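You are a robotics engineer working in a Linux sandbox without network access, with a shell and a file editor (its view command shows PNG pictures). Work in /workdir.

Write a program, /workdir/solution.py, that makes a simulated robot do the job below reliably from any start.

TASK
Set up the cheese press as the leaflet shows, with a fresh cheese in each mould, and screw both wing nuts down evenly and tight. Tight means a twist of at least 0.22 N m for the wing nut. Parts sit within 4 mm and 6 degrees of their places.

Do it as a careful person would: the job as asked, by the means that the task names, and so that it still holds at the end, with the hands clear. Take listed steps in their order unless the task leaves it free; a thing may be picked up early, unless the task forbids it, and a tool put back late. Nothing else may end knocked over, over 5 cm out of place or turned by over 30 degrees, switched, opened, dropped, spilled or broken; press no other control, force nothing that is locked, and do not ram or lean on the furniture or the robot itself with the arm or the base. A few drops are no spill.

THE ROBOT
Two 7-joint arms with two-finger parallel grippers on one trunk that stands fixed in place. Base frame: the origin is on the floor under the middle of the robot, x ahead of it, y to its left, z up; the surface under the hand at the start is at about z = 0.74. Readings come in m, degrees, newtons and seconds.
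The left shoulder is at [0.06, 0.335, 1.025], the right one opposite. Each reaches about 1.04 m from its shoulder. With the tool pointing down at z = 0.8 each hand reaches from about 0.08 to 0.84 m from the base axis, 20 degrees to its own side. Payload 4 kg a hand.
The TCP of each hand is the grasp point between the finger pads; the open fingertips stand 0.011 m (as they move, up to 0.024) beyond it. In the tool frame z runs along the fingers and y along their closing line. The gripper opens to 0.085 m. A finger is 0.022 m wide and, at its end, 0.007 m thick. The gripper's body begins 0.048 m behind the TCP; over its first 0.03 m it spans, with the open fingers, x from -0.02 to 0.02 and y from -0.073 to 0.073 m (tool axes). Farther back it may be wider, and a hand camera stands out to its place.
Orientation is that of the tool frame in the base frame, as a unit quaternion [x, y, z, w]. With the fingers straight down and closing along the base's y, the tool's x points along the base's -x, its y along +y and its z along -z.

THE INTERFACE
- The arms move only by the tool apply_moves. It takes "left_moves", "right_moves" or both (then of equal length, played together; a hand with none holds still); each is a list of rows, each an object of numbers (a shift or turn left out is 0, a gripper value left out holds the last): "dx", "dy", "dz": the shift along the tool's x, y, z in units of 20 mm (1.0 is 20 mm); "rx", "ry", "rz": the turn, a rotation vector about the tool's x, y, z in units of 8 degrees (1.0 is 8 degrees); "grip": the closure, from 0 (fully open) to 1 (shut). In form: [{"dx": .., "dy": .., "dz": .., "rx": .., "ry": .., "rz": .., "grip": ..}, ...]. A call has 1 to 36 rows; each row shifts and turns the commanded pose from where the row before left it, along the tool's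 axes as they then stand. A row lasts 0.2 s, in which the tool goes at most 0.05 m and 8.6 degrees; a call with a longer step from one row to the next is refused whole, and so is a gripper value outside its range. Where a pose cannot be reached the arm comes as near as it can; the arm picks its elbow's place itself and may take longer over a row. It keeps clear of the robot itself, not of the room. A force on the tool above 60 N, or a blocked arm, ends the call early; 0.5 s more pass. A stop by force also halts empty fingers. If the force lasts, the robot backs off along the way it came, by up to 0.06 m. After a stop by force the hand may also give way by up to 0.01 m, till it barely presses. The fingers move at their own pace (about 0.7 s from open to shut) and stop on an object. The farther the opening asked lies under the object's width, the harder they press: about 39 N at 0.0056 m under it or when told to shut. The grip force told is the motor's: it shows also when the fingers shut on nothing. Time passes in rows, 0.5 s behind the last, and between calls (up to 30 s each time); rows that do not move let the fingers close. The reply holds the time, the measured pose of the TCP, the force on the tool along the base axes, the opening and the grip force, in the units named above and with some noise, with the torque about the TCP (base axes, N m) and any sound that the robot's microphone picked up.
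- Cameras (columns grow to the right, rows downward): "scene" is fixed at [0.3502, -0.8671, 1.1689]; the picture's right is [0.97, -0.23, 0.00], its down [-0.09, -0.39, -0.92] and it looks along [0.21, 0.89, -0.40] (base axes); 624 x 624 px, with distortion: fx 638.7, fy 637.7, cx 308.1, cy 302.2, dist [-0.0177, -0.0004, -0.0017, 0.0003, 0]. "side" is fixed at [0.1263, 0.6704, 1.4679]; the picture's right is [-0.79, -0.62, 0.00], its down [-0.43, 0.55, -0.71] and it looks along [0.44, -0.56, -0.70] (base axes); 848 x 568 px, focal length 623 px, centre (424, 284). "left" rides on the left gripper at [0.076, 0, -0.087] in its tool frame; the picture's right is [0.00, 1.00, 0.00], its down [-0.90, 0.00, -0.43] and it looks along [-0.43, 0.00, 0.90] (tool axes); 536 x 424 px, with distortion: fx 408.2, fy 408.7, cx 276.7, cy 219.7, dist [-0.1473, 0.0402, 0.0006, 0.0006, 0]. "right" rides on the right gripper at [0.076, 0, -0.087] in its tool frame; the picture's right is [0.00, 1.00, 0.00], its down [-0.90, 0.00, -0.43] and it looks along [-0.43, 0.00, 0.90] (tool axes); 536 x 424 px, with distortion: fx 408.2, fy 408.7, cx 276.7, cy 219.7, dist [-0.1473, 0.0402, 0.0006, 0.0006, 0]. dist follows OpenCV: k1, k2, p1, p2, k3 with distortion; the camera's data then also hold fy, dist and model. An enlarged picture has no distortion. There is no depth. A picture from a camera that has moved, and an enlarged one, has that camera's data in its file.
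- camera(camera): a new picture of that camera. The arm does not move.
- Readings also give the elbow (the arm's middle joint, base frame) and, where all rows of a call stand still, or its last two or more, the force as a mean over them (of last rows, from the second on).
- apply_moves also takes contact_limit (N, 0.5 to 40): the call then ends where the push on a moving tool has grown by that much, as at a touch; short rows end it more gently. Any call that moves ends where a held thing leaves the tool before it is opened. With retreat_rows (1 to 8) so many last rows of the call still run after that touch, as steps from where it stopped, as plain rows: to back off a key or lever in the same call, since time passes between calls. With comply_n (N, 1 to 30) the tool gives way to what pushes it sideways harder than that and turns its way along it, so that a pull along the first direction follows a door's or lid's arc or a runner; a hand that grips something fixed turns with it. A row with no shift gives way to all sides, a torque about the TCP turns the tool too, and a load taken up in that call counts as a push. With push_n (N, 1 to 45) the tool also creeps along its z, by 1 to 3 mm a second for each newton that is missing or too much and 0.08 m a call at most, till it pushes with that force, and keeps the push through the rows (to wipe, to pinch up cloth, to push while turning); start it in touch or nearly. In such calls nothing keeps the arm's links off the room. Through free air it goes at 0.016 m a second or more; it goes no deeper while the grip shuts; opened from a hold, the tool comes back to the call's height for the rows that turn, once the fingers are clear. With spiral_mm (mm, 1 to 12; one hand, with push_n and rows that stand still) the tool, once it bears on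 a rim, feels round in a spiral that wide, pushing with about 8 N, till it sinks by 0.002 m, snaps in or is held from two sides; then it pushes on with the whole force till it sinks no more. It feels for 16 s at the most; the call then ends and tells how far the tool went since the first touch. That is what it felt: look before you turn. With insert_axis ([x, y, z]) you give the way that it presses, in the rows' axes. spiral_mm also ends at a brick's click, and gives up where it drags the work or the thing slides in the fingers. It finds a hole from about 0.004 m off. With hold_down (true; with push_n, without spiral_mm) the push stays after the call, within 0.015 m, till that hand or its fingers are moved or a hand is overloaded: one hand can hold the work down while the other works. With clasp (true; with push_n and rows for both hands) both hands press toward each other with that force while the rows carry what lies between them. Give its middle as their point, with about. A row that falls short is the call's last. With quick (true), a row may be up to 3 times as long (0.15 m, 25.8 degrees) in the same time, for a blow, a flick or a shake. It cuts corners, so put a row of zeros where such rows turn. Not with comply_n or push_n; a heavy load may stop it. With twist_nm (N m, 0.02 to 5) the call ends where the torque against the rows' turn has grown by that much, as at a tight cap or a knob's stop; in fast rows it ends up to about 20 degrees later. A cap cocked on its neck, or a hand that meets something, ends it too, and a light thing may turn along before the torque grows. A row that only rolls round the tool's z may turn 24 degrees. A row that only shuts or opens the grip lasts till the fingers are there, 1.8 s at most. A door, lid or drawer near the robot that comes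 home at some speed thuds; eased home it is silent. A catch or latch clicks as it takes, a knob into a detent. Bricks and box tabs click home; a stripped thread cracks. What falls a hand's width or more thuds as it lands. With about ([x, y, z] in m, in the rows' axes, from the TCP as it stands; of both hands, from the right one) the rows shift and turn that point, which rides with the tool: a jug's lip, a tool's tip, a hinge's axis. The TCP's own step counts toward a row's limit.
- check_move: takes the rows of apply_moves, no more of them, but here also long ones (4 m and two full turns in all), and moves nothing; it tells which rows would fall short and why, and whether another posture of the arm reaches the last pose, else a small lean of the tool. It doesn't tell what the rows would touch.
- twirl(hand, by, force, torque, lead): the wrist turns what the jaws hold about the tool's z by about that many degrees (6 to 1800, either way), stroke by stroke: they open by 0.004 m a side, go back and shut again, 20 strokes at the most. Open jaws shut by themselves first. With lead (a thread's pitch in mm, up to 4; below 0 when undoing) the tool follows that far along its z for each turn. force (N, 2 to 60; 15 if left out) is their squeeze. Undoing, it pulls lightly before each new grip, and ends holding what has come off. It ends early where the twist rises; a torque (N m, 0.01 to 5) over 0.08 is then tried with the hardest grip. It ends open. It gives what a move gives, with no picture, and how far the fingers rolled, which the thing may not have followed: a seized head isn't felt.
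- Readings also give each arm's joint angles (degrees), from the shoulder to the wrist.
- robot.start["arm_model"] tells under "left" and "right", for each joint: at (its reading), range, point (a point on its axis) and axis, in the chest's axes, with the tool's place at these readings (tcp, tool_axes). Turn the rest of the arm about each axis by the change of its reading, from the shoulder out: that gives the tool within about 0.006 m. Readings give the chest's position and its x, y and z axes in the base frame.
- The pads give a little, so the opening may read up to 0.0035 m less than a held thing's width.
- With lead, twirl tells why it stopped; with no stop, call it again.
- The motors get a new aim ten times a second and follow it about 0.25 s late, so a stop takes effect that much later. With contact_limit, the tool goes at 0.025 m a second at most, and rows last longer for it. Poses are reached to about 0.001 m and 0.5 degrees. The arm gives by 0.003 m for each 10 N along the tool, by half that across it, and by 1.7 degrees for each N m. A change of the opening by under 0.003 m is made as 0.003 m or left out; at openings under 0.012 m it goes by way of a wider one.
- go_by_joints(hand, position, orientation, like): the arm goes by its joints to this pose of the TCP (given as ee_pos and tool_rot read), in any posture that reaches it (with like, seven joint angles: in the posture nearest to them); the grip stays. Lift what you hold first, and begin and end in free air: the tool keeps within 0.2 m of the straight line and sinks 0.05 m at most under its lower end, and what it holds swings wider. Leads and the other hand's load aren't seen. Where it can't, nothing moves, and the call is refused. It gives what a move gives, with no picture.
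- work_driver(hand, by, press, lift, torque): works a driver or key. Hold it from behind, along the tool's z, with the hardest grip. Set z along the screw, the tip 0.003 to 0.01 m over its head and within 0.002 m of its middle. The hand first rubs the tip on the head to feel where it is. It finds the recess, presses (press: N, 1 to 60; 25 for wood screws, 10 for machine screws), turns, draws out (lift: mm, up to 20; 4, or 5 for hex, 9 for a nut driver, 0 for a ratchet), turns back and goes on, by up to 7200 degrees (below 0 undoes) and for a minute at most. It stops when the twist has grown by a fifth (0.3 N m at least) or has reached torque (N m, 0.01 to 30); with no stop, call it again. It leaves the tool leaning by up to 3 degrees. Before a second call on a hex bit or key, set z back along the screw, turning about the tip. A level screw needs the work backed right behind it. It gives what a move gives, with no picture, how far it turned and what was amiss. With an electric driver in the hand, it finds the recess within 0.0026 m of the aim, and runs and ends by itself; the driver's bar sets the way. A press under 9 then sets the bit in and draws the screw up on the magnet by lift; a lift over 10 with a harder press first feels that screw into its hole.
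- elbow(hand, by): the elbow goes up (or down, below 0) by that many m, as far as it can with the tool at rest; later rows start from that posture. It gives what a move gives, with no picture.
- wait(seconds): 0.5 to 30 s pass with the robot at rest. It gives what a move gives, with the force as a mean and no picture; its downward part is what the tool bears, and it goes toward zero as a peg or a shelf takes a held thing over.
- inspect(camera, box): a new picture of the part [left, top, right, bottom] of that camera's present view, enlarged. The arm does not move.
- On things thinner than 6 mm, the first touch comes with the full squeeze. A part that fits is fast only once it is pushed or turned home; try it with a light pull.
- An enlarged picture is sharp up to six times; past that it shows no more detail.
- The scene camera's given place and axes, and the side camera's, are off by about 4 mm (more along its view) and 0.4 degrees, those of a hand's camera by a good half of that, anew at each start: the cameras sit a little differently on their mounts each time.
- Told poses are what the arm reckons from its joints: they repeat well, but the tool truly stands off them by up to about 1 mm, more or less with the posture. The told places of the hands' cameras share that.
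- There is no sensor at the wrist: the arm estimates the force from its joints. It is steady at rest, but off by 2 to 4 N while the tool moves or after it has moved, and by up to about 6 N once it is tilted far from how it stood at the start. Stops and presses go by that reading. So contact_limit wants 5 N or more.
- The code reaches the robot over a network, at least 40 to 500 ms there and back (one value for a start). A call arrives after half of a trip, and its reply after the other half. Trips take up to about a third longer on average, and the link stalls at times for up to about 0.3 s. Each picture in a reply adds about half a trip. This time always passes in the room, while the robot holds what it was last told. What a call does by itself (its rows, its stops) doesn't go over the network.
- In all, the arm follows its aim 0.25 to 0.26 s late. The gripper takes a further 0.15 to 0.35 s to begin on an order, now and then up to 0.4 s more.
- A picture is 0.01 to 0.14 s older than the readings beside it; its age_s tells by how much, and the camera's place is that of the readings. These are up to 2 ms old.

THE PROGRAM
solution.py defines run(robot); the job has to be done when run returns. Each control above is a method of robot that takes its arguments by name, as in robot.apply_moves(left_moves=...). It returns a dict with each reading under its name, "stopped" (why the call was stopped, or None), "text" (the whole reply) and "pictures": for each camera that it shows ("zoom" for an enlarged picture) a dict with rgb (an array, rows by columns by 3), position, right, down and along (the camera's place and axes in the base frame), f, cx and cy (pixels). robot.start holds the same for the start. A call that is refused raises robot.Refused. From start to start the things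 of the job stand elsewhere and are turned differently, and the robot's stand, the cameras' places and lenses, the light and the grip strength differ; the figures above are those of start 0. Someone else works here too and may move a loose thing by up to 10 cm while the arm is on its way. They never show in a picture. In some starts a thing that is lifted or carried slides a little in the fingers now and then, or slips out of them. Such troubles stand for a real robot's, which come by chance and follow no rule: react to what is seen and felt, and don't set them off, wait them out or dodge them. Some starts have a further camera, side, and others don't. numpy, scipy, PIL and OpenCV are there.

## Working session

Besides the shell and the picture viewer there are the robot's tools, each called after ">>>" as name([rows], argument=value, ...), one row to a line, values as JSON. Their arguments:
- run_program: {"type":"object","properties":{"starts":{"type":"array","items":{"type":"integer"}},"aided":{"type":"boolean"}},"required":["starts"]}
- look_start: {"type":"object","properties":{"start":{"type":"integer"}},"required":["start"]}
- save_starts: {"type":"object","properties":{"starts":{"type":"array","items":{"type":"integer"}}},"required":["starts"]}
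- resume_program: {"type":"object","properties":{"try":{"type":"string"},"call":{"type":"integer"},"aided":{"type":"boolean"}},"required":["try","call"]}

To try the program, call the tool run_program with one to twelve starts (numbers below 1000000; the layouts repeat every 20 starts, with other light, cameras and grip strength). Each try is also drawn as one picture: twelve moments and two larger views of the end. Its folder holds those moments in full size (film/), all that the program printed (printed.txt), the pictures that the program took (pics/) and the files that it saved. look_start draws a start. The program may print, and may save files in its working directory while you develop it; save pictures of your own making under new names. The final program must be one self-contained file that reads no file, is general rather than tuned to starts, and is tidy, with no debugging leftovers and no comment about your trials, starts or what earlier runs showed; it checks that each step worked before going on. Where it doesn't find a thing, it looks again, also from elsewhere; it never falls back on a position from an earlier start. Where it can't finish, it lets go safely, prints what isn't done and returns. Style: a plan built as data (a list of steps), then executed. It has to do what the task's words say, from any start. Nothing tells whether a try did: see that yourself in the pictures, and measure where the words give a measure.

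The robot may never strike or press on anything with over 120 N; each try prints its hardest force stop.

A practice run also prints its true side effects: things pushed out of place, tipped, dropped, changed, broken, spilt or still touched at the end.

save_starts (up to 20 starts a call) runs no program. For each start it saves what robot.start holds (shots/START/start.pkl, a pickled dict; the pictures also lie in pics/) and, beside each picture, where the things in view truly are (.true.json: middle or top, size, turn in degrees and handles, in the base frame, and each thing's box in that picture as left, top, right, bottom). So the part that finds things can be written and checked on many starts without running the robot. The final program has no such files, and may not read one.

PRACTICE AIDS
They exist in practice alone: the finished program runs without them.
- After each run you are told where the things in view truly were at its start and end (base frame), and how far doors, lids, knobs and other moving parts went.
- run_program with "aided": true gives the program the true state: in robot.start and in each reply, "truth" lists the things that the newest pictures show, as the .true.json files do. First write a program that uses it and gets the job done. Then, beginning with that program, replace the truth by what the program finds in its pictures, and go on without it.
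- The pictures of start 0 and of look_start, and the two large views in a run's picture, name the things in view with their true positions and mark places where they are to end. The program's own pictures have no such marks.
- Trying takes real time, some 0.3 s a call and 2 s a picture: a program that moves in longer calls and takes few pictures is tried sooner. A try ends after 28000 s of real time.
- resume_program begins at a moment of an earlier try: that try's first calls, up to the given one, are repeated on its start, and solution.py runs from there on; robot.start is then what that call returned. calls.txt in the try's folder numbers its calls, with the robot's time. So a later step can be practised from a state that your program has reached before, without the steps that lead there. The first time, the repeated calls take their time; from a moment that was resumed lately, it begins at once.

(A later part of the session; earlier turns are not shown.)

View /workdir/start0/pics/000_side.png

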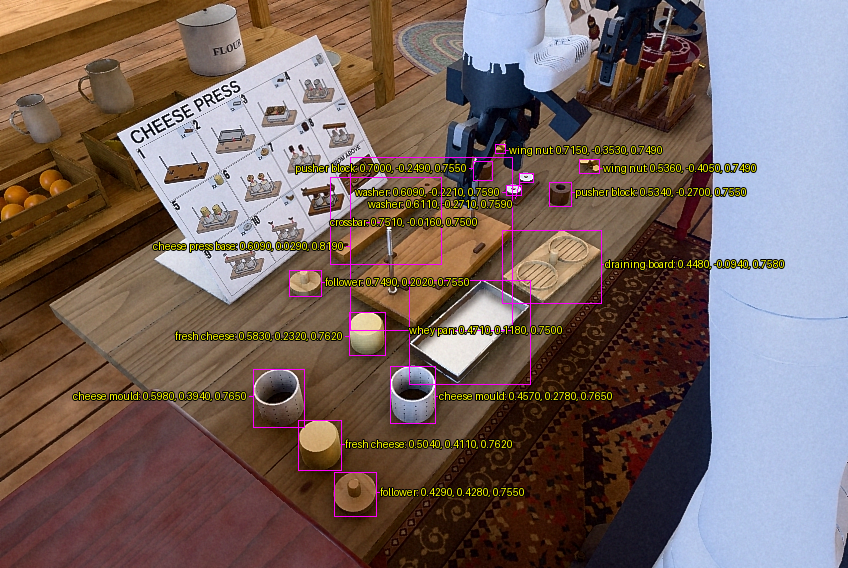

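```bash
cd /workdir && cat dev/e11.py; echo ----; cat dev/e9.py; echo ---; cat dev/t6.py; cat runs/020_start16/printed.txt | head -50; ls shots/0 shots/0/pics; head -c 900 shots/0/pics/000_side.true.json
```

```text
def run(robot):
    L, H = Hand(robot, "left"), Hand(robot, "right")
    s = H.r; log = []
    B = things(s, "cheese press base")[0]; b = np.array(B["centre"])[:2]; by = fold(B["yaw"] - 90)
    U = rz(by)[:2, 1]; V = rz(by)[:2, 0]
    def snap(h, tag):
        r = h.pic(); log.append(dict(tag=tag, hand=h.name, pic=list(r["pictures"].values())[0], p=h.p, R=h.R, w=h.w, q=h.q, truth=r["truth"]))
    def tell(h, name, p, tag):
        t = near(h.r, name, p); d = np.array(t["centre"])[:2] - b
        print("   ", tag, name, "uv", np.array([d @ U, d @ V]) * 1000, "z", t["foot_top_z"], "yaw", t["yaw"], "tilt", t["tilt"], "t", h.r["clock"])
    def pick(h, name, at, how, op, g=1.0):
        for i in range(2):
            t = near(h.r, name, at); p, R = how(t)
            h.grip(G(op)); travel(h, p + [0, 0, 0.05], R); snap(h, "over " + name)
            h.go(p, R, step=0.012); h.grip(g); z0 = h.p[2]
            r = h.go(h.cp + [0, 0, 0.045], step=0.012); snap(h, "lifted " + name)
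            if near(h.r, name, p)["foot_top_z"][0] > 0.765: return z0
            at = t["centre"]; print("again", name)
    for t, k in zip(things(s, "wing nut"), (1, -1)):
        off = np.array([-0.011 + 0.006, 0, ext(0.048) - 0.0045])
        def flat(t):
            u = rz(t["yaw"] - 90)[:, 0]; return np.r_[np.array(t["centre"][:2]) + u[:2] * 0.002, 0.743 + ext(0.048)], down(fold(t["yaw"] - 90))
        z0 = pick(H, "wing nut", t["centre"], flat, 0.06); t = near(H.r, "wing nut", H.p)
        turn = wrap(-90 - (t["yaw"] - 90)); spot = np.array([0.5, -0.3, z0])
        travel(H, spot + [0, 0, 0.03], rz(turn) @ H.cR); H.go(spot, step=0.004, contact_limit=6, free=False); H.grip(G(0.06)); tell(H, "wing nut", spot, "laid")
        def lying(t):
            u = rz(t["yaw"] - 90)[:, 0]; c = np.array(t["centre"]) + u * 0.002; R = down(t["yaw"] - 90, 50); return c - R @ off, R
        pick(H, "wing nut", spot, lying, 0.06); t = near(H.r, "wing nut", H.p); c = np.array([0.42, -0.36])
        R2 = down(split(H.cR)[0], -40); p2 = np.r_[c[:2], 0.74 + 0.0135] - R2 @ off
        H.go(p2 + [0, 0, 0.05], R2); H.go(p2 - [0, 0, 0.001], step=0.004, contact_limit=6, free=False); H.grip(G(0.06)); H.go(p2 + [0, 0, 0.06], R2); tell(H, "wing nut", c, "stood")
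        def standing(t): return np.r_[t["centre"][:2], 0.745 + ext(0.048)], down(fold(t["yaw"] - 90 + 90) - 90)
        z0 = pick(H, "wing nut", c, standing, 0.06)
        p = np.r_[b + k * 0.115 * U, z0 + 0.158]
        travel(H, p + [0, 0, 0.01], down(-90), 0.97); snap(H, "over rod"); H.go(p - [0, 0, 0.006], step=0.002, contact_limit=5, free=False)
        tell(H, "wing nut", p, "touch")
        H.raw([{"rz": 1.875}] * 9, push_n=4); tell(H, "wing nut", p, "started"); H.grip(G(0.06)); H.go(np.r_[H.cp[:2], 0.97]); snap(H, "left nut")
    pickle.dump(log, open("log.pkl", "wb"))
----
def run(robot):
    L, H = Hand(robot, "left"), Hand(robot, "right")
    s = robot.start; log = []
    B = things(s, "cheese press base")[0]; b = np.array(B["centre"])[:2]; by = fold(B["yaw"] - 90)
    U = rz(by)[:2, 1]; V = rz(by)[:2, 0]
    def snap(h, tag):
        r = h.pic(); log.append(dict(tag=tag, hand=h.name, pic=list(r["pictures"].values())[0], p=h.p, R=h.R, w=h.w, q=h.q, truth=r["truth"]))
    def tell(h, name, p, tag):
        t = near(h.r, name, p); d = np.array(t["centre"])[:2] - b
        print("   ", tag, name, "uv", np.array([d @ U, d @ V]) * 1000, "z", t["foot_top_z"], "yaw", t["yaw"], "tilt", t["tilt"], "t", h.r["clock"])
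    def pick(h, name, at, how, op, g=1.0):
        for i in range(4):
            t = near(h.r, name, at); p, R = how(t)
            h.grip(G(op)); travel(h, p + [0, 0, 0.05], R); snap(h, "over " + name)
            t = near(h.r, name, t["centre"]); p2, R = how(t)
            if np.linalg.norm(p2 - p) > 0.003: at = t["centre"]; continue
            h.go(p, R, step=0.012); h.grip(g); z0 = h.p[2]
            r = h.go(h.cp + [0, 0, 0.045], step=0.012); snap(h, "lifted " + name)
            if near(h.r, name, p)["foot_top_z"][0] > 0.775: return z0
            at = t["centre"]; print("again", name)
    def place(h, name, xy, z, R, op, drop=False, hover=0.03):
        travel(h, np.r_[xy, z + hover], R, 0.985); snap(h, "hover " + name)
        r = h.go(np.r_[xy, z - (0 if drop else 0.003)], R, step=0.004, contact_limit=6, free=False); print("   placed dz", (h.p[2] - z) * 1000)
        h.grip(G(op)); h.go(np.r_[h.cp[:2], 0.97], R); snap(h, "left " + name); tell(h, name, xy, "END")
    def plain(tip, w, yaw, off=(0, 0, 0), rel=False):
        def how(t):
            y = fold(t["yaw"] - 90) if rel else 0
            return np.r_[np.array(t["centre"][:2]) + (rz(y) @ off)[:2], tip + ext(w)], down(y + yaw)
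        return how
    H.go([0.42, -0.35, 1.05], down(0))
    off = np.array([-0.046, 0.02, 0])
    z0 = pick(L, "whey pan", b, plain(0.746, 0.002, 90, off, True), 0.025)
    place(L, "whey pan", b + (rz(by) @ off)[:2], z0 + 0.026, down(by + 90), 0.02)
    L.go([0.42, 0.35, 1.0], down(45))
    z0 = pick(H, "draining board", b, plain(0.757, 0.014, 0, rel=True), 0.035)
    place(H, "draining board", b, z0 + 0.030, down(by), 0.035)
    H.go([0.42, -0.35, 1.0], down(0))
    for t, k in zip(things(s, "cheese mould"), (-1, 1)):
        z0 = pick(L, "cheese mould", t["centre"], plain(0.765, 0.06, 45), 0.085)
        place(L, "cheese mould", b + k * 0.046 * U, z0 + 0.038, down(by + 45), 0.07)
    for t, k in zip(things(s, "fresh cheese"), (-1, 1)):
        z0 = pick(L, "fresh cheese", t["centre"], plain(0.770, 0.051, 45), 0.075, G(0.0495))
        m = near(L.r, "cheese mould", b + k * 0.046 * U)
        place(L, "fresh cheese", np.array(m["centre"][:2]), m["foot_top_z"][1] + 0.002 + ext(0.051), down(by + 45), 0.062, True, 0.04)
    for t, k in zip(things(s, "follower"), (-1, 1)):
        z0 = pick(L, "follower", t["centre"], plain(0.755, 0.016, 45), 0.035)
        m = near(L.r, "cheese mould", b + k * 0.046 * U)
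        place(L, "follower", np.array(m["centre"][:2]), z0 + 0.822 - 0.74, down(by + 45), 0.028)
    L.go([0.42, 0.38, 1.0], down(90))
    for t, k in zip(things(s, "pusher block"), (1, -1)):
        z0 = pick(H, "pusher block", t["centre"], plain(0.750, 0.038, -45), 0.06)
        m = near(H.r, "follower", b + k * 0.046 * U)
        place(H, "pusher block", np.array(m["centre"][:2]), z0 + 0.834 - 0.74, down(by - 45), 0.05, hover=0.04)
    off = np.array([0, -0.05, 0])
    z0 = pick(H, "crossbar", b, plain(0.743, 0.034, 90, off, True), 0.055)
    place(H, "crossbar", b + (rz(by) @ off)[:2], z0 + 0.864 - 0.74, down(by + 90), 0.05, hover=0.045)
    for t, k in zip(things(s, "washer"), (1, -1)):
        z0 = pick(H, "washer", t["centre"], plain(0.7555, 0.028, -90), 0.045)
        place(H, "washer", b + k * 0.115 * U, z0 + 0.884 - 0.757 + 0.003, down(by - 90), 0.04, True, 0.02)
    for t, k in zip(things(s, "wing nut"), (1, -1)):
        off = np.array([-0.011 + 0.006, 0, ext(0.048) - 0.0045])
        def lying(t):
            u = rz(t["yaw"] - 90)[:, 0]; c = np.array(t["centre"]) + u * 0.002; R = down(t["yaw"] - 90, 50); return c - R @ off, R
        pick(H, "wing nut", t["centre"], lying, 0.06); t = near(H.r, "wing nut", H.p); c = np.array(t["centre"])
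        R2 = down(split(H.cR)[0], -40); p2 = np.r_[c[:2], 0.74 + 0.0135] - R2 @ off
        H.go(p2 + [0, 0, 0.05], R2); H.go(p2 - [0, 0, 0.001], step=0.004, contact_limit=6, free=False); H.grip(G(0.06)); H.go(p2 + [0, 0, 0.06], R2); tell(H, "wing nut", c, "stood")
        def standing(t): return np.r_[t["centre"][:2], 0.745 + ext(0.048)], down(fold(t["yaw"] - 90 + 90) - 90)
        z0 = pick(H, "wing nut", c, standing, 0.06)
        p = np.r_[b + k * 0.115 * U, z0 + 0.158]
        travel(H, p + [0, 0, 0.01], down(-90), 0.97); snap(H, "over rod"); H.go(p - [0, 0, 0.006], step=0.002, contact_limit=5, free=False)
        H.raw([{"rz": 1.875}] * 9, push_n=4); tell(H, "wing nut", p, "started"); H.grip(G(0.06)); H.go(np.r_[H.cp[:2], 0.97]); snap(H, "left nut")
    pickle.dump(log, open("log.pkl", "wb"))
---
exec(open('dev/vis.py').read())
NAME={v.name:k for k,v in KIND.items()}; R={}; ims=[]
for s in map(int,sys.argv[1:]):
    views,truth=survey_views(s)
    C=Chart(views,(0.18,-0.62),(1.0,0.62)); known=[]
    for kind,rest,n in ((BASE,UPRIGHT,1),(LEAFLET,UPRIGHT,1),(BAR,UPRIGHT,1),(PAN,UPRIGHT,1),(BOARD,UPRIGHT,1),(MOULD,UPRIGHT,2),(CHEESE,UPRIGHT,2),(FOLLOWER,UPRIGHT,2),(PUSHER,UPRIGHT,2),(WASHER,ON_POST,2),(NUT,NUT_LYING,2),(REST,UPRIGHT,1)):
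        c=C.search(kind,rest,n+3); T=[truepose(t) for t in truth if t['name']==NAME.get(kind.name)]; good=[];bad=[]
        if kind is REST: T=[Pose(np.mean([t['centre'] for t in truth if t['name']=='washer'],0)*(1,1,0)+Z*.74)]
        for i,(sc,P) in enumerate(c):
            F=fit(views,kind.shape,P,on_table(kind,rest,.006,6))
            d=min([norm(F.pose.p-q.p)*1000 for q in T],default=0 if i==0 else 20)
            if d<8: good.append((sc,F.quality,d))
            elif d>40 or n==1 or 1: bad.append((sc,F.quality,d))
            if kind is LEAFLET and i==0: ims.append(draw(views[1],[(kind.shape,F.pose,(0,255,0))],1)); ims.append(draw(views[5],[(kind.shape,F.pose,(0,255,0))],1))
        g=min(good,key=lambda a:a[0]*a[1]) if len(good)>=n else (0,0,0); b=max(bad,key=lambda a:a[0]*a[1]); far=max([a for a in bad if a[2]>(45 if n==2 else 150)],key=lambda a:a[0]*a[1],default=(0,0,0))
        R.setdefault(kind.name,[]).append('%d:%.2f/%.2f/%.2f'%(s,np.sqrt(g[0]*g[1]),np.sqrt(b[0]*b[1]),np.sqrt(far[0]*far[1])))
for k,v in R.items(): print('%-14s'%k,*v)
mont(ims,'/tmp/a%s.png'%sys.argv[1],4,480)
far [ 0.5   0.1   0.5   0.08  0.08 -0.16] F [-0.8 -0.5 -0.6] 3.0
still [ 0.3  -0.3   0.    0.08  0.08  0.16] F [-0.5 -0.4 -0.9] 3.9
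still [ 0.3  -0.2   0.1   0.08  0.08  0.16] F [-0.5 -0.4 -1. ] 4.8
1mm x [ 0.2  -0.2   0.1   0.16  0.16  0.16] F [-0.9 -0.5 -0.9] 5.7
1mm x [0.1  0.2  0.3  0.08 0.08 0.16] F [-1.1 -1.1  0.5] 6.6
1mm x [ 0.   -0.6   0.3   0.08  0.08  0.16] F [ 0.5 -1.9 -0.1] 7.6
1mm x [ 0.1  -0.4   0.2   0.16  0.16  0.16] F [-0.6 -0.3 -0.7] 8.4
-.4mm y [ 0.   -0.1   0.5   0.08  0.08  0.16] F [-0.3 -0.6 -0.9] 9.3
-.4mm y [0.   0.3  0.4  0.08 0.08 0.16] F [-0.4 -0.5 -0.8] 10.2
-.4mm y [-0.1  -0.8   0.3   0.08  0.08  0.16] F [ 0.3 -1.  -1.4] 11.1
down5 [ 0.4  -0.5   0.2   0.08  0.08  0.16] F [-0.9 -0.5 -0.3] 12.2
down5 [ 0.1  -0.5   0.1   0.16  0.16  0.16] F [-0.3 -0.8 -0.4] 13.3
down5 [ 0.4  -0.7   0.6   0.08  0.08  0.16] F [-0.9 -0.5  0.1] 14.3
down15 [-0.2  -0.5   0.6   0.16  0.16  0.16] F [ 0.3 -2.2 -0.3] 15.8
down15 [ 0.1  -0.2  -0.2   0.16  0.16  0.16] F [-1.3 -1.5 -0.1] 17.3
grip [-0.1  0.   0.1]
grip [-0.1  0.   0.1]
up [-0.1  -0.7   0.3   0.16  0.    0.16] F [-0.4  0.1 -0.9] 22.1
far [ 0.1   0.    0.7  -0.01  0.36 -0.23] F [-0.5 -1.7  0. ] 24.2
still [-0.3  -0.2   0.2   0.03  0.25 -0.12] F [ 0.1 -1.1  0.5] 25.1
still [-0.3  -0.2   0.2   0.03  0.25 -0.12] F [ 0.1 -1.1  0.5] 26.0
1mm x [ 0.2   0.3   0.4   0.03  0.25 -0.01] F [-0.1 -1.  -0.9] 26.9
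1mm x [-0.2  -0.8   0.2   0.03  0.25 -0.12] F [-0.2 -1.2 -0.6] 27.8
1mm x [-0.5   0.4  -0.1   0.03  0.25 -0.12] F [ 0.1  0.2 -0.1] 28.7
1mm x [-0.1   0.7  -0.1   0.03  0.25 -0.12] F [-0.4 -0.6 -0.8] 29.6
-.4mm y [-0.7   0.1   0.    0.03  0.25 -0.12] F [ 0.4 -0.1 -0.8] 30.5
-.4mm y [-0.8   0.6   0.1   0.03  0.25 -0.12] F [ 0.4 -0.2 -0.7] 31.4
-.4mm y [ 0.1   0.1  -0.3   0.03  0.25 -0.12] F [-0.4 -0.5  0.5] 32.2
down5 [-0.2  -0.1   0.7   0.03  0.25 -0.12] F [-0.9 -0.3  0.1] 33.3
down5 [-0.1   0.2   0.1   0.03  0.25 -0.12] F [-1.9 -1.5  0.1] 34.4
down5 [-0.2   0.7   0.1   0.03  0.25 -0.12] F [-0.1 -1.8 -0.2] 35.5
down15 [-0.5   0.5  -0.    0.03  0.25 -0.12] F [-0.1 -1.6  0.4] 37.0
down15 [ 0.   -0.3  -0.5   0.03  0.25 -0.12] F [-0.9  0.1 -0.9] 38.5
grip [ 0.  -0.1 -0.3]
grip [ 0.  -0.1 -0.3]
up [-0.7  -0.3   1.2   0.07  0.15 -0.12] F [ 0.2 -0.5 -0.5] 43.4
right hand would fall short: row 1, 2 (row 1: joint 4 at its end (1 is at the shoulder); short by 0.309 m and 0.0 degrees; another posture of the arm reaches the last pose)
{'stopped': None, 'text': 'every row is in reach', 'every row is in reach': '', 'truth': [{'name': 'cheese press base', 'centre': [0.519, 0.002, 0.819], 'size': [0.29, 0.136, 0.158], 'yaw': -95.0, 'tilt': 0, 'foot_top_z': [0.74, 0.898]}, {'name': 'whey pan', 'centre': [0.359, 0.103, 0.75], 'size': [0.182, 0.094, 0.02], 'yaw': -89.0, 'tilt': 0, 'foot_top_z': [0.74, 0.76]}, {'name': 'draining board', 'centre': [0.37, -0.09, 0.758], 'size': [0.173, 0.085, 0.036], 'yaw': -90.0, 'tilt': 0, 'foot_top_z': [0.74, 0.776]}, {'name': 'cheese mould', 'centre': [0.318, 0.291, 0.765], 'size': [0.06, 0.06, 0.05], 'yaw': -81.0, 'tilt': 0, 'foot_top_z': [0.74, 0.79]}, {'name': 'fresh cheese', 'centre': [0.47, 0.414, 0.762], 'size': [0.051, 0.051, 0.044], 'yaw': -119.0,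 'tilt': 0, 'foot_top_z': [0.74, 0.784]}, {'name': 'follower', 'centre': [0.614, 0.239, 0.755], 'size': [0.052, 0.052, 0.031], 'yaw': -121.0, 'tilt': 0, 'foot_top_z': [0.74, 0.771]}, {'name': 'pusher block', 'centre': [0.447, -0.229, 0.755], 'size': [0.038, 0.038, 0.03], 'yaw': -144.0, 'tilt': 0, 'foot_top_z': [0.74, 0.77]}, {'name': 'washer', 'centre': [0.547, -0.22, 0.759], 'size': [0.028, 0.028, 0.004], 'yaw': -67.0, 'tilt': 0, 'foot_top_z': [0.757, 0.761]}, {'name': 'cheese mould', 'centre': [0.366, 0.379, 0.765], 'size': [0.06, 0.06, 0.05], 'yaw': 105.0, 'tilt': 0, 'foot_top_z': [0.74, 0.79]}, {'name': 'fresh cheese', 'centre': [0.41, 0.269, 0.762], 'size': [0.051, 0.051, 0.044], 'yaw': -101.0, 'tilt': 0, 'foot_top_z': [0.74, 0.784]}, {'name': 'follower', 'centre': [0.589, 0.354, 0.755], 'size': [0.052, 0.052, 0.031], 'yaw': -21.0, 'tilt': 0, 'foot_top_z': [0.74, 0.771]}, {'name': 'pusher block', 'centre': [0.459, -0.386, 0.755], 'size': [0.038, 0.038, 0.03], 'yaw': -151.0, 'tilt': 0, 'foot_top_z': [0.74, 0.77]}, {'name': 'washer', 'centre': [0.566, -0.266, 0.759], 'size': [0.028, 0.028, 0.004], 'yaw': -67.0, 'tilt': 0, 'foot_top_z': [0.757, 0.761]}, {'name': 'crossbar', 'centre': [0.658, -0.305, 0.75], 'size': [0.276, 0.034, 0.02], 'yaw': 88.0, 'tilt': 0, 'foot_top_z': [0.74, 0.76]}, {'name': 'wing nut', 'centre': [0.379, -0.456, 0.749], 'size': [0.048, 0.018, 0.023], 'yaw': -125.0, 'tilt': 90, 'foot_top_z': [0.74, 0.758]}, {'name': 'wing nut', 'centre': [0.682, -0.125, 0.749], 'size': [0.048, 0.018, 0.023], 'yaw': -51.0, 'tilt': 90, 'foot_top_z': [0.74, 0.758]}], 'pictures': {}}
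shots/0:
pics
start.pkl

shots/0/pics:
000_left.json
000_left.png
000_left.true.json
000_right.json
000_right.png
000_right.true.json
000_scene.json
000_scene.png
000_scene.true.json
000_side.json
000_side.png
000_side.true.json
{"time_s": 0.0, "things": [{"name": "cheese press base", "centre": [0.609, 0.029, 0.819], "size": [0.29, 0.136, 0.158], "yaw": -89.0, "tilt": 0, "foot_top_z": [0.74, 0.898], "box": [350, 157, 512, 330]}, {"name": "whey pan", "centre": [0.471, 0.118, 0.75], "size": [0.182, 0.094, 0.02], "yaw": -93.0, "tilt": 0, "foot_top_z": [0.74, 0.76], "box": [409, 280, 530, 384]}, {"name": "draining board", "centre": [0.448, -0.094, 0.758], "size": [0.173, 0.085, 0.036], "yaw": -96.0, "tilt": 0, "foot_top_z": [0.74, 0.776], "box": [502, 230, 601, 303]}, {"name": "cheese mould", "centre": [0.457, 0.278, 0.765], "size": [0.06, 0.06, 0.05], "yaw": -74.0, "tilt": 0, "foot_top_z": [0.74, 0.79], "box": [390, 366, 435, 423]}, {"name": "fresh cheese", "centre": [0.504, 0.411, 0.762], "size": [0.051, 0.051, 0.044], "yaw": -9.0, "tilt": 0, "foot_top_z": [0.74, 0.784], "box": [298, 420, 341, 470]}, {"name": "fol
```

```bash
cd /workdir && cat runs/019_start16/printed.txt | cut -c1-260; cat dev/e12.py dev/e13.py | head -80; cat dev/g3.py | head -60
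```

```text
run -1 93.0 [0.891, 0.914] -0.07 [-1.1 -0.9  1.2] 599.9
run -1 6.0 [0.891, 0.914] 0.02 [-1.  -3.9  0.4] 611.5
run -1 -81.0 [0.891, 0.914] -0.04 [-1.4 -1.1  1. ] 618.6
run -1 -168.0 [0.89, 0.913] -0.1 [ 0.5 -2.2 -0.3] 630.2
run -1 105.0 [0.89, 0.913] -0.04 [ 1.1  0.  -1. ] 637.5
run -1 16.0 [0.89, 0.913] -0.05 [-0.5 -4.8  0.9] 649.1
run -1 -71.0 [0.89, 0.913] -0.07 [-1.4 -1.5  0.2] 656.4
run -1 -158.0 [0.889, 0.912] -0.08 [-0.6 -4.7  0.2] 668.1
run -1 116.0 [0.889, 0.912] -0.01 [ 0.  -1.6  0.8] 675.3
run -1 24.0 [0.889, 0.912] -0.02 [ 0.3 -3.6  0.4] 686.9
run -1 -62.0 [0.888, 0.911] -0.04 [-1.4 -1.2  1.1] 694.1
run -1 -69.0 [0.888, 0.911] 0.03 [ 0.5 -1.3  1. ] 705.1
run 1 153.0 [0.889, 0.912] 0.0 [-0.6 -2.4  0.3] 712.8
run 1 67.0 [0.889, 0.912] 0.0 [-1.  -0.8  1.4] 724.6
run 1 -20.0 [0.889, 0.912] -0.09 [-0.8 -2.5 -0.6] 732.0
-1 -74.0 -0.03 1:-0.09 6:0.00 11:0.02 16:0.03 21:0.05 26:-0.02 31:-0.04 36:-0.06 41:0.04 46:-0.01 51:-0.06 56:-0.09 | -0.02 -130.0 0.888 -95.0 [0.864, 0.884] []
1 -22.0 -0.01 1:-0.04 6:-0.03 11:0.06 16:-0.03 21:-0.03 26:-0.04 31:-0.09 36:-0.06 41:-0.05 46:0.04 51:-0.11 56:0.02 | 0.11 -78.0 0.889 -95.0 [0.864, 0.884] []
-1 -130.0 -0.02 3:-0.06 7:0.06 11:0.00 20:-0.03 21:-0.12 28:0.01 33:0.05 37:-0.04 42:-0.05 46:0.01 51:-0.03 56:-0.08 | -0.04 174.0 0.888 -95.0 [0.864, 0.884] []
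1 -78.0 0.01 1:-0.03 6:0.03 11:-0.12 16:-0.08 22:-0.01 26:0.01 32:0.07 37:0.00 41:-0.08 48:0.03 51:-0.07 57:-0.03 | 0.00 -135.0 0.888 -95.0 [0.864, 0.884] []
-1 174.0 -0.05 2:-0.02 6:-0.07 11:0.04 16:0.07 21:-0.10 26:-0.05 31:-0.06 36:-0.05 41:0.05 46:0.01 51:-0.03 56:-0.06 | -0.06 118.0 0.888 -95.0 [0.864, 0.884] []
1 -135.0 -0.16 1:-0.01 6:0.01 11:-0.08 17:0.07 21:0.04 27:-0.04 31:-0.11 36:-0.07 41:0.00 46:-0.05 51:-0.08 56:-0.01 | -0.11 169.0 0.888 -95.0 [0.864, 0.884] []
-1 118.0 -0.11 1:0.02 6:0.03 12:-0.06 17:0.05 21:-0.07 26:-0.01 31:0.07 36:0.00 41:0.02 46:-0.10 51:0.01 56:0.07 | -0.01 62.0 0.888 -95.0 [0.863, 0.884] []
1 169.0 0.07 2:-0.02 6:-0.02 11:0.11 16:0.00 21:-0.03 26:0.05 31:-0.04 36:-0.03 41:0.02 46:-0.05 51:-0.01 56:0.01 | -0.08 113.0 0.888 -95.0 [0.864, 0.884] []
-1 62.0 -0.15 1:0.09 6:-0.03 10:0.12 15:0.06 20:0.02 25:0.10 30:0.08 35:-0.06 40:0.07 45:0.10 56:0.02 60:0.10 | -0.01 1.0 0.887 -95.0 [0.863, 0.884] []
1 113.0 -0.10 1:0.02 6:0.01 11:0.09 16:-0.01 21:0.02 26:0.05 31:-0.02 36:0.07 41:0.07 46:0.00 51:0.03 56:-0.05 | 0.06 57.0 0.888 -95.0 [0.863, 0.884] []
-1 1.0 -0.03 0:0.10 5:0.17 10:0.08 15:0.22 19:0.15 25:0.20 29:0.19 34:0.00 44:0.14 49:0.27 54:0.24 59:0.27 | -0.05 -58.0 0.887 -95.0 [0.863, 0.884] []
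1 57.0 0.00 1:0.07 5:0.08 10:0.06 15:0.00 20:0.01 25:-0.03 30:0.07 35:0.08 40:0.11 45:0.14 50:0.05 55:0.14 | -0.11 2.0 0.888 -95.0 [0.863, 0.884] []
-1 -58.0 0.00 0:0.06 7:0.17 12:0.26 17:0.27 22:0.34 27:0.31 31:0.40 36:0.46 41:0.46 46:0.48 51:0.44 52:0.27 | -0.01 -110.0 0.887 -95.0 [0.863, 0.884] []
1 2.0 -0.06 1:0.00 5:0.04 9:0.18 15:0.19 25:-0.08 30:0.13 35:0.24 40:0.14 45:0.09 50:0.21 55:0.17 59:0.18 | -0.02 -57.0 0.888 -95.0 [0.863, 0.884] []
-1 -110.0 0.02 0:0.12 0:0.76 | -0.08 -110.0 0.887 -95.0 [0.863, 0.884] []
1 -57.0 -0.10 1:-0.04 4:0.14 9:0.24 14:0.18 19:0.22 29:0.13 33:0.24 38:0.35 43:0.34 43:0.19 44:1.48 | 0.04 -101.0 0.887 -96.0 [0.863, 0.883] []
-1 -111.0 -0.02 0:0.84 | 0.03 -111.0 0.887 -96.0 [0.863, 0.883] []
1 -101.0 -0.07 0:0.16 0:0.98 | -0.03 -101.0 0.887 -96.0 [0.863, 0.883] []
def run(robot):
    H = Hand(robot, "right"); keys = set(H.r)
    def nut(tag, at=None):
        t = near(H.r, "wing nut", H.p if at is None else at); B = things(H.r, "cheese press base")[0]; C = things(H.r, "crossbar")[0]
        print(tag, "z", t["foot_top_z"][0], "yaw", t["yaw"], "| F", H.F, "Tz", H.T[2], "w", H.w, "z", H.p[2], "hy %.1f" % split(H.R)[0], "t", H.r["clock"], "| base", B["centre"][:2], B["yaw"], "bar", C["foot_top_z"], C["tilt"], (H.r["stopped"] or "")[:60], {k: H.r[k] for k in set(H.r) - keys}); return t
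    B = things(H.r, "cheese press base")[0]; b = np.array(B["centre"])[:2]; U = rz(fold(B["yaw"] - 90))[:2, 1]
    for k in (-1, 1):
        at = b + k * 0.115 * U; t = nut("start", at)
        yaw = wrap(t["yaw"] - 90 + 30, 180) - 30
        travel(H, np.r_[at, t["foot_top_z"][0] + 0.008 + ext(0.048)], down(yaw)); H.grip(1); nut("shut")
        for i in range(14):
            r = H.raw([{"rz": 2.8125, "dz": 0.0625 / 16}] * 8, twist_nm=0.15); nut("turn")
            if r["stopped"]: break
            H.raw([{"grip": G(0.06)}] + [{"rz": -2.8125}] * 8 + [{"grip": 1.0}])
        H.take(robot.wait(seconds=1)); nut("wait"); H.grip(G(0.06)); nut("open"); H.take(robot.wait(seconds=1)); nut("wait")
        H.go(np.r_[H.cp[:2], 0.97])
def run(robot):
    H = Hand(robot, "right"); keys = set(H.r)
    def nut(tag, at=None):
        t = near(H.r, "wing nut", H.p if at is None else at); B = things(H.r, "cheese press base")[0]; C = things(H.r, "crossbar")[0]
        print(tag, "z", t["foot_top_z"][0], "yaw", t["yaw"], "F", H.F, "Tz", H.T[2], "w", H.w, "z", H.p[2], "hy %.1f" % split(H.R)[0], "| base", B["centre"][:2], B["yaw"], "bar", C["foot_top_z"], (H.r["stopped"] or "")[:30], [k for k in set(H.r) - keys if "joints allow" not in k and "mean" not in k]); return t
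    B = things(H.r, "cheese press base")[0]; b = np.array(B["centre"])[:2]; U = rz(fold(B["yaw"] - 90))[:2, 1]
    for k in (-1, 1):
        at = b + k * 0.115 * U; t = nut("start", at)
        yaw = wrap(t["yaw"] - 90 + 30, 180) - 30
        travel(H, np.r_[at, t["foot_top_z"][0] + 0.008 + ext(0.048)], down(yaw)); H.grip(1); t = nut("shut")
        while t["foot_top_z"][0] > 0.8895:
            r = H.raw([{"rz": 2.8125, "dz": 0.0625 / 16}] * 8, twist_nm=0.35); t = nut("turn")
            H.raw([{"grip": G(0.06)}] + [{"rz": -2.8125}] * 8 + [{"grip": 1.0}])
        done = False
        for i in range(8):
            nut("shut")
            for j in range(9):
                r = H.raw([{"rz": 1.25, "dz": 0.0625 / 36}] * 2, twist_nm=0.35); nut("  step")
                if abs(H.T[2]) > 0.3 or r["stopped"]: done = True; break
            if done: break
            H.raw([{"grip": G(0.06)}] + [{"rz": -2.8125}] * 8 + [{"grip": 1.0}])
        H.take(robot.wait(seconds=1)); nut("wait"); H.grip(G(0.06)); nut("open"); H.take(robot.wait(seconds=1)); nut("wait")
        H.go(np.r_[H.cp[:2], 0.97])
import pickle, numpy as np, cv2, sys
log=pickle.load(open('/workdir/runs/006_start14/log.pkl','rb'))
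out=[]
for (t,p,P0,R),ax in zip(log,(0,1,1)):
    xs=np.arange(-0.13,0.13,0.0005); zs=np.arange(-0.25,0.05,0.0005)
    P=P0+xs[None,:,None]*R[:,ax]+zs[:,None,None]*R[:,2]-p['position']
    z=P@p['along']; U=p['f']*(P@p['right'])/z+p['cx']; V=p['f']*(P@p['down'])/z+p['cy']
    im=cv2.remap(p['rgb'][:,:,::-1],U.astype('f4'),V.astype('f4'),cv2.INTER_LINEAR)
    im=(255*(im/255.)**0.55).astype('u1'); ov=im.copy()
    for k in range(20,520,40): cv2.line(ov,(k,0),(k,999),(0,255,0) if k==260 else (255,0,0),1)
    for k in range(20,600,40): cv2.line(ov,(0,k),(999,k),(0,255,0) if k==500 else (255,0,0),1)
    out.append(cv2.addWeighted(im,0.7,ov,0.3,0))
cv2.imwrite('/workdir/dev/m1.png',np.hstack(out))
```

```bash
cd /workdir && cat dev/e10.py | head -40; ls runs/011_start16 runs/011_start16/pics | head -30; head -20 runs/011_start16/calls.txt | cut -c1-250; cat dev/mont.py
```

```text
def run(robot):
    H = Hand(robot, "right"); print(H.p, H.q, H.r["right_elbow"], H.r["left_elbow"], H.r["left_ee_pos"])
    def chk(p, R):
        r = robot.check_move(right_moves=H.rows(H.path(np.array(p), R, 0.2, 40))); print(p, {k: v for k, v in r.items() if k not in ("pictures","truth")})
    chk([0.433, -0.182, 0.778], down(-90))
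    chk([0.433, -0.182, 0.778], down(0))
    chk([0.9, -0.182, 0.778], down(0))
    chk([0.3, -0.182, 0.778], down(-90, 50))
    H.go([0.433, -0.182, 0.778], down(-90), step=0.012); print(H.p, H.q, H.r["right_elbow"], H.r["text"])
runs/011_start16:
calls.txt
film
film.png
pics
printed.txt
solution.py

runs/011_start16/pics:
000_left.json
000_left.png
000_right.json
000_right.png
000_scene.json
000_scene.png
000_side.json
000_side.png
006_left.json
006_left.png
011_left.json
011_left.png
016_left.json
016_left.png
021_left.json
021_left.png
027_right.json
027_right.png
032_right.json
032_right.png
037_right.json
1 1.3 s apply_moves
2 3.0 s apply_moves
3 6.0 s apply_moves
4 7.5 s apply_moves
5 7.7 s camera
6 9.5 s apply_moves
7 11.0 s apply_moves
8 12.4 s apply_moves
9 12.6 s camera
10 14.3 s apply_moves
11 16.2 s apply_moves
12 17.7 s apply_moves
13 17.9 s camera
14 20.7 s apply_moves
15 22.0 s apply_moves
16 24.2 s apply_moves
17 24.4 s camera
18 27.1 s apply_moves
19 28.8 s apply_moves
20 30.9 s apply_moves
import sys, cv2, numpy as np
def mont(files, out, cols, w):
    ims=[]
    for f in files:
        im=cv2.imread(f) if isinstance(f,str) else f
        if im is None: im=np.zeros((100,100,3),np.uint8)
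        h=int(im.shape[0]*w/im.shape[1]); im=cv2.resize(im,(w,h),interpolation=cv2.INTER_AREA if w<im.shape[1] else cv2.INTER_CUBIC)
        if isinstance(f,str): cv2.putText(im,'/'.join(f.split('/')[-3:]).replace('/pics',''),(3,12),0,0.4,(0,255,255),1)
        ims.append(im)
    H=max(i.shape[0] for i in ims)
    ims=[np.pad(i,((0,H-i.shape[0]),(0,0),(0,0))) for i in ims]
    while len(ims)%cols: ims.append(np.zeros_like(ims[0]))
    cv2.imwrite(out,np.vstack([np.hstack(ims[i:i+cols]) for i in range(0,len(ims),cols)]))
if __name__=='__main__':
    mont(sys.argv[4:],sys.argv[1],int(sys.argv[2]),int(sys.argv[3]))
```

```bash
cd /workdir && sed -n '/^def run/,$p' runs/010_start0/solution.py; grep -h STOP runs/*/printed.txt | sort | uniq -c | sort -rn | head; sed -n '/^def run/,$p' runs/008_start0/solution.py | head -50; cat runs/008_start0/printed.txt | cut -c1-220 | head -40
```

```text
def run(robot):
    L, H = Hand(robot, "left"), Hand(robot, "right"); log = []
    def keep(tag, h, r):
        log.append(dict(tag=tag, hand=h.name, pic=list(r["pictures"].values())[0], p=h.p, R=h.R, w=h.w, q=h.q))
    R = down(180, 25.5)
    for h in (L, H):
        h.go(np.r_[h.p[:2], 1.09])
    for h in (L, H):
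        for x, y in ((0.40, 0.14), (0.68, 0.14), (0.68, 0.42), (0.40, 0.42)):
            h.go(np.array([x, y * h.side, 1.19]) - R @ CAM, R); keep("survey", h, h.pic())
        for w in (0.0, 0.02, 0.04):
            h.grip(G(w)); keep("fingers", h, h.zoom(2.6, 276.7, 310))
        h.grip(0)
    pickle.dump((log, robot.start["truth"]), open("log.pkl", "wb"))
      8 STOP stopped in row 9 (left hand): the force on the tool changed by as much as was asked; the commanded pose now li
      3 STOP stopped in row 9 (right hand): the force on the tool changed by as much as was asked; the commanded pose now l
      2 STOP stopped in row 9 (left hand): the force on the tool changed by as much as was asked; the commanded pose now lies on the row's line, as far along as the tool got
      2 STOP stopped in row 5 (right hand): the held thing left the tool; the commanded pose is now the measured one
      2 STOP stopped in row 3 (right hand): the force on the tool changed by as much as was asked; the commanded pose now l
      2 STOP stopped in row 13 (right hand): the force on the tool changed by as much as was asked; the commanded pose now 
      2 STOP stopped in row 12 (right hand): the force on the tool changed by as much as was asked; the commanded pose now 
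      2 STOP stopped in row 10 (left hand): the force on the tool changed by as much as was asked; the commanded pose now lies on the row's line, as far along as the tool got
      1 STOP stopped in row 9 (right hand): the force on the tool changed by as much as was asked; the commanded pose now lies on the row's line, as far along as the tool got
      1 STOP stopped in row 8 (left hand): the force on the tool changed by as much as was asked; the commanded pose now lies on the row's line, as far along as the tool got
def run(robot):
    L, H = Hand(robot, "left"), Hand(robot, "right")
    s = H.r
    B = things(s, "cheese press base")[0]; b = np.array(B["centre"])[:2]; by = fold(B["yaw"] - 90)
    U = rz(by)[:2, 1]
    L.go([0.42, 0.4, 1.0], down(90))
    t = min(things(s, "wing nut"), key=lambda t: t["centre"][0]); u = rz(t["yaw"] - 90)[:, 0]
    c = np.array(t["centre"]) + u * 0.002; yaw = t["yaw"] + 90
    def nut(tag):
        t = near(H.r, "wing nut", H.p); print(tag, t["centre"], t["foot_top_z"], "yaw", t["yaw"], "tilt", t["tilt"], "| F", H.F, "T", H.T, "w", H.w, "p", H.p, "t", H.r["clock"]); return t
    R = down(yaw - 180, 50); a, bb = 0.0045, 0.006
    print("tool z", R[:, 2], "u", u, "heading", H.heading(c, R))
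    off = np.array([-0.011 + bb, 0, ext(0.048) - a]); p = c - R @ off
    H.grip(G(0.06)); travel(H, p + [0, 0, 0.04], R, 0.9); H.pic(); H.go(p, R, step=0.008); nut("at nut"); print(H.err); H.grip(1); nut("grip"); H.pic()
    H.go(p + [0, 0, 0.05], step=0.01); H.pic(); nut("lifted")
    R2 = down(yaw - 180, -40); c2 = np.r_[c[:2], 0.74 + 0.0135]; p2 = c2 - R2 @ off
    H.go(p2 + [0, 0, 0.05], R2); H.pic(); nut("turned")
    H.go(p2 - [0, 0, 0.001], step=0.004, contact_limit=6, free=False); nut("down"); print(H.p - p2)
    H.grip(G(0.06)); nut("open"); H.go(p2 + [0, 0, 0.06], R2); H.pic(); t = nut("left")
    c = np.array(t["centre"]); yaw = fold(t["yaw"] - 90 + 60) - 60; R = down(yaw)
    p = np.r_[c[:2], 0.745 + ext(0.048)]
    H.go(p + [0, 0, 0.05], R); H.pic(); H.go(p, step=0.008); H.grip(1); nut("regrip"); z0 = H.p[2]; H.go(p + [0, 0, 0.04], step=0.01); H.pic(); nut("lifted")
    rod = b - 0.115 * U; R = down(-20); p = np.r_[rod, z0 + 0.158]
    travel(H, p + [0, 0, 0.01], R, 0.96); H.pic(); nut("over rod"); print(rod)
    H.go(p - [0, 0, 0.012], step=0.002, contact_limit=5, free=False); nut("touch"); H.pic()
tool z [-0.1983 -0.7399 -0.6428] u [0.2588 0.9659 0.    ] heading -121.65149307638274
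at nut [0.536, -0.405, 0.749] [0.74, 0.758] yaw 165.0 tilt 90 | F [ 0.8 -1.9  1.6] T [ 0.37  0.06 -0.58] w 0.0603 p [ 0.5387 -0.3936  0.7642] t 15.7
[-0.2933  0.2287  0.6467 -0.0229  0.0074  0.206 ]
grip [0.536, -0.405, 0.749] [0.74, 0.758] yaw 165.0 tilt 90 | F [ 0.5 -1.7  1.7] T [ 0.34  0.02 -0.53] w 0.0481 p [ 0.5386 -0.3936  0.7643] t 17.3
lifted [0.536, -0.405, 0.798] [0.789, 0.807] yaw 165.0 tilt 90 | F [ 2.8 -1.6 -1.7] T [ 0.05  0.22 -0.81] w 0.0481 p [ 0.539  -0.3939  0.8137] t 19.0
turned [0.537, -0.403, 0.803] [0.791, 0.814] yaw 165.0 tilt 0 | F [ 0.2 -0.2 -2.2] T [0.34 0.18 0.04] w 0.0481 p [ 0.5328 -0.417   0.8141] t 22.0
STOP stopped in row 13 (right hand): the force on the tool changed by as much as was asked; the commanded pose now 
down [0.536, -0.402, 0.752] [0.741, 0.764] yaw 165.0 tilt 0 | F [-1.1 -0.7  2.8] T [-0.11  0.17  0.05] w 0.0481 p [ 0.5326 -0.4164  0.7636] t 25.6
[-0.0002  0.0007  0.0005]
open [0.536, -0.402, 0.751] [0.74, 0.763] yaw 165.0 tilt 0 | F [-0.8 -0.5  2.3] T [-0.11  0.18  0.04] w 0.0603 p [ 0.5326 -0.4164  0.7637] t 26.8
left [0.536, -0.402, 0.751] [0.74, 0.763] yaw 165.0 tilt 0 | F [-0.2  1.8 -0.9] T [ 0.01  0.2  -0.07] w 0.0603 p [ 0.5325 -0.4175  0.8234] t 27.8
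regrip [0.536, -0.402, 0.752] [0.74, 0.763] yaw 165.0 tilt 0 | F [ 0.5 -1.1  0.2] T [ 0.16  0.15 -0.11] w 0.0476 p [ 0.5363 -0.4019  0.7669] t 37.0
lifted [0.536, -0.402, 0.791] [0.78, 0.803] yaw 165.0 tilt 0 | F [ 1.1  0.8 -2.4] T [-0.13  0.15 -0.11] w 0.0476 p [ 0.5364 -0.4021  0.8064] t 38.3
over rod [0.611, -0.087, 0.921] [0.909, 0.932] yaw -110.0 tilt 0 | F [-0.4 -0.2 -0.7] T [ 0.08  0.03 -0.1 ] w 0.0476 p [ 0.611  -0.0864  0.9357] t 44.0
[ 0.611 -0.086]
STOP stopped in row 7 (right hand): the force on the tool changed by as much as was asked; the commanded pose now l
touch [0.611, -0.086, 0.909] [0.898, 0.921] yaw -110.0 tilt 0 | F [-0.6  1.1  1.7] T [-0.1  -0.02 -0.05] w 0.0476 p [ 0.6116 -0.0855  0.9246] t 46.2
```

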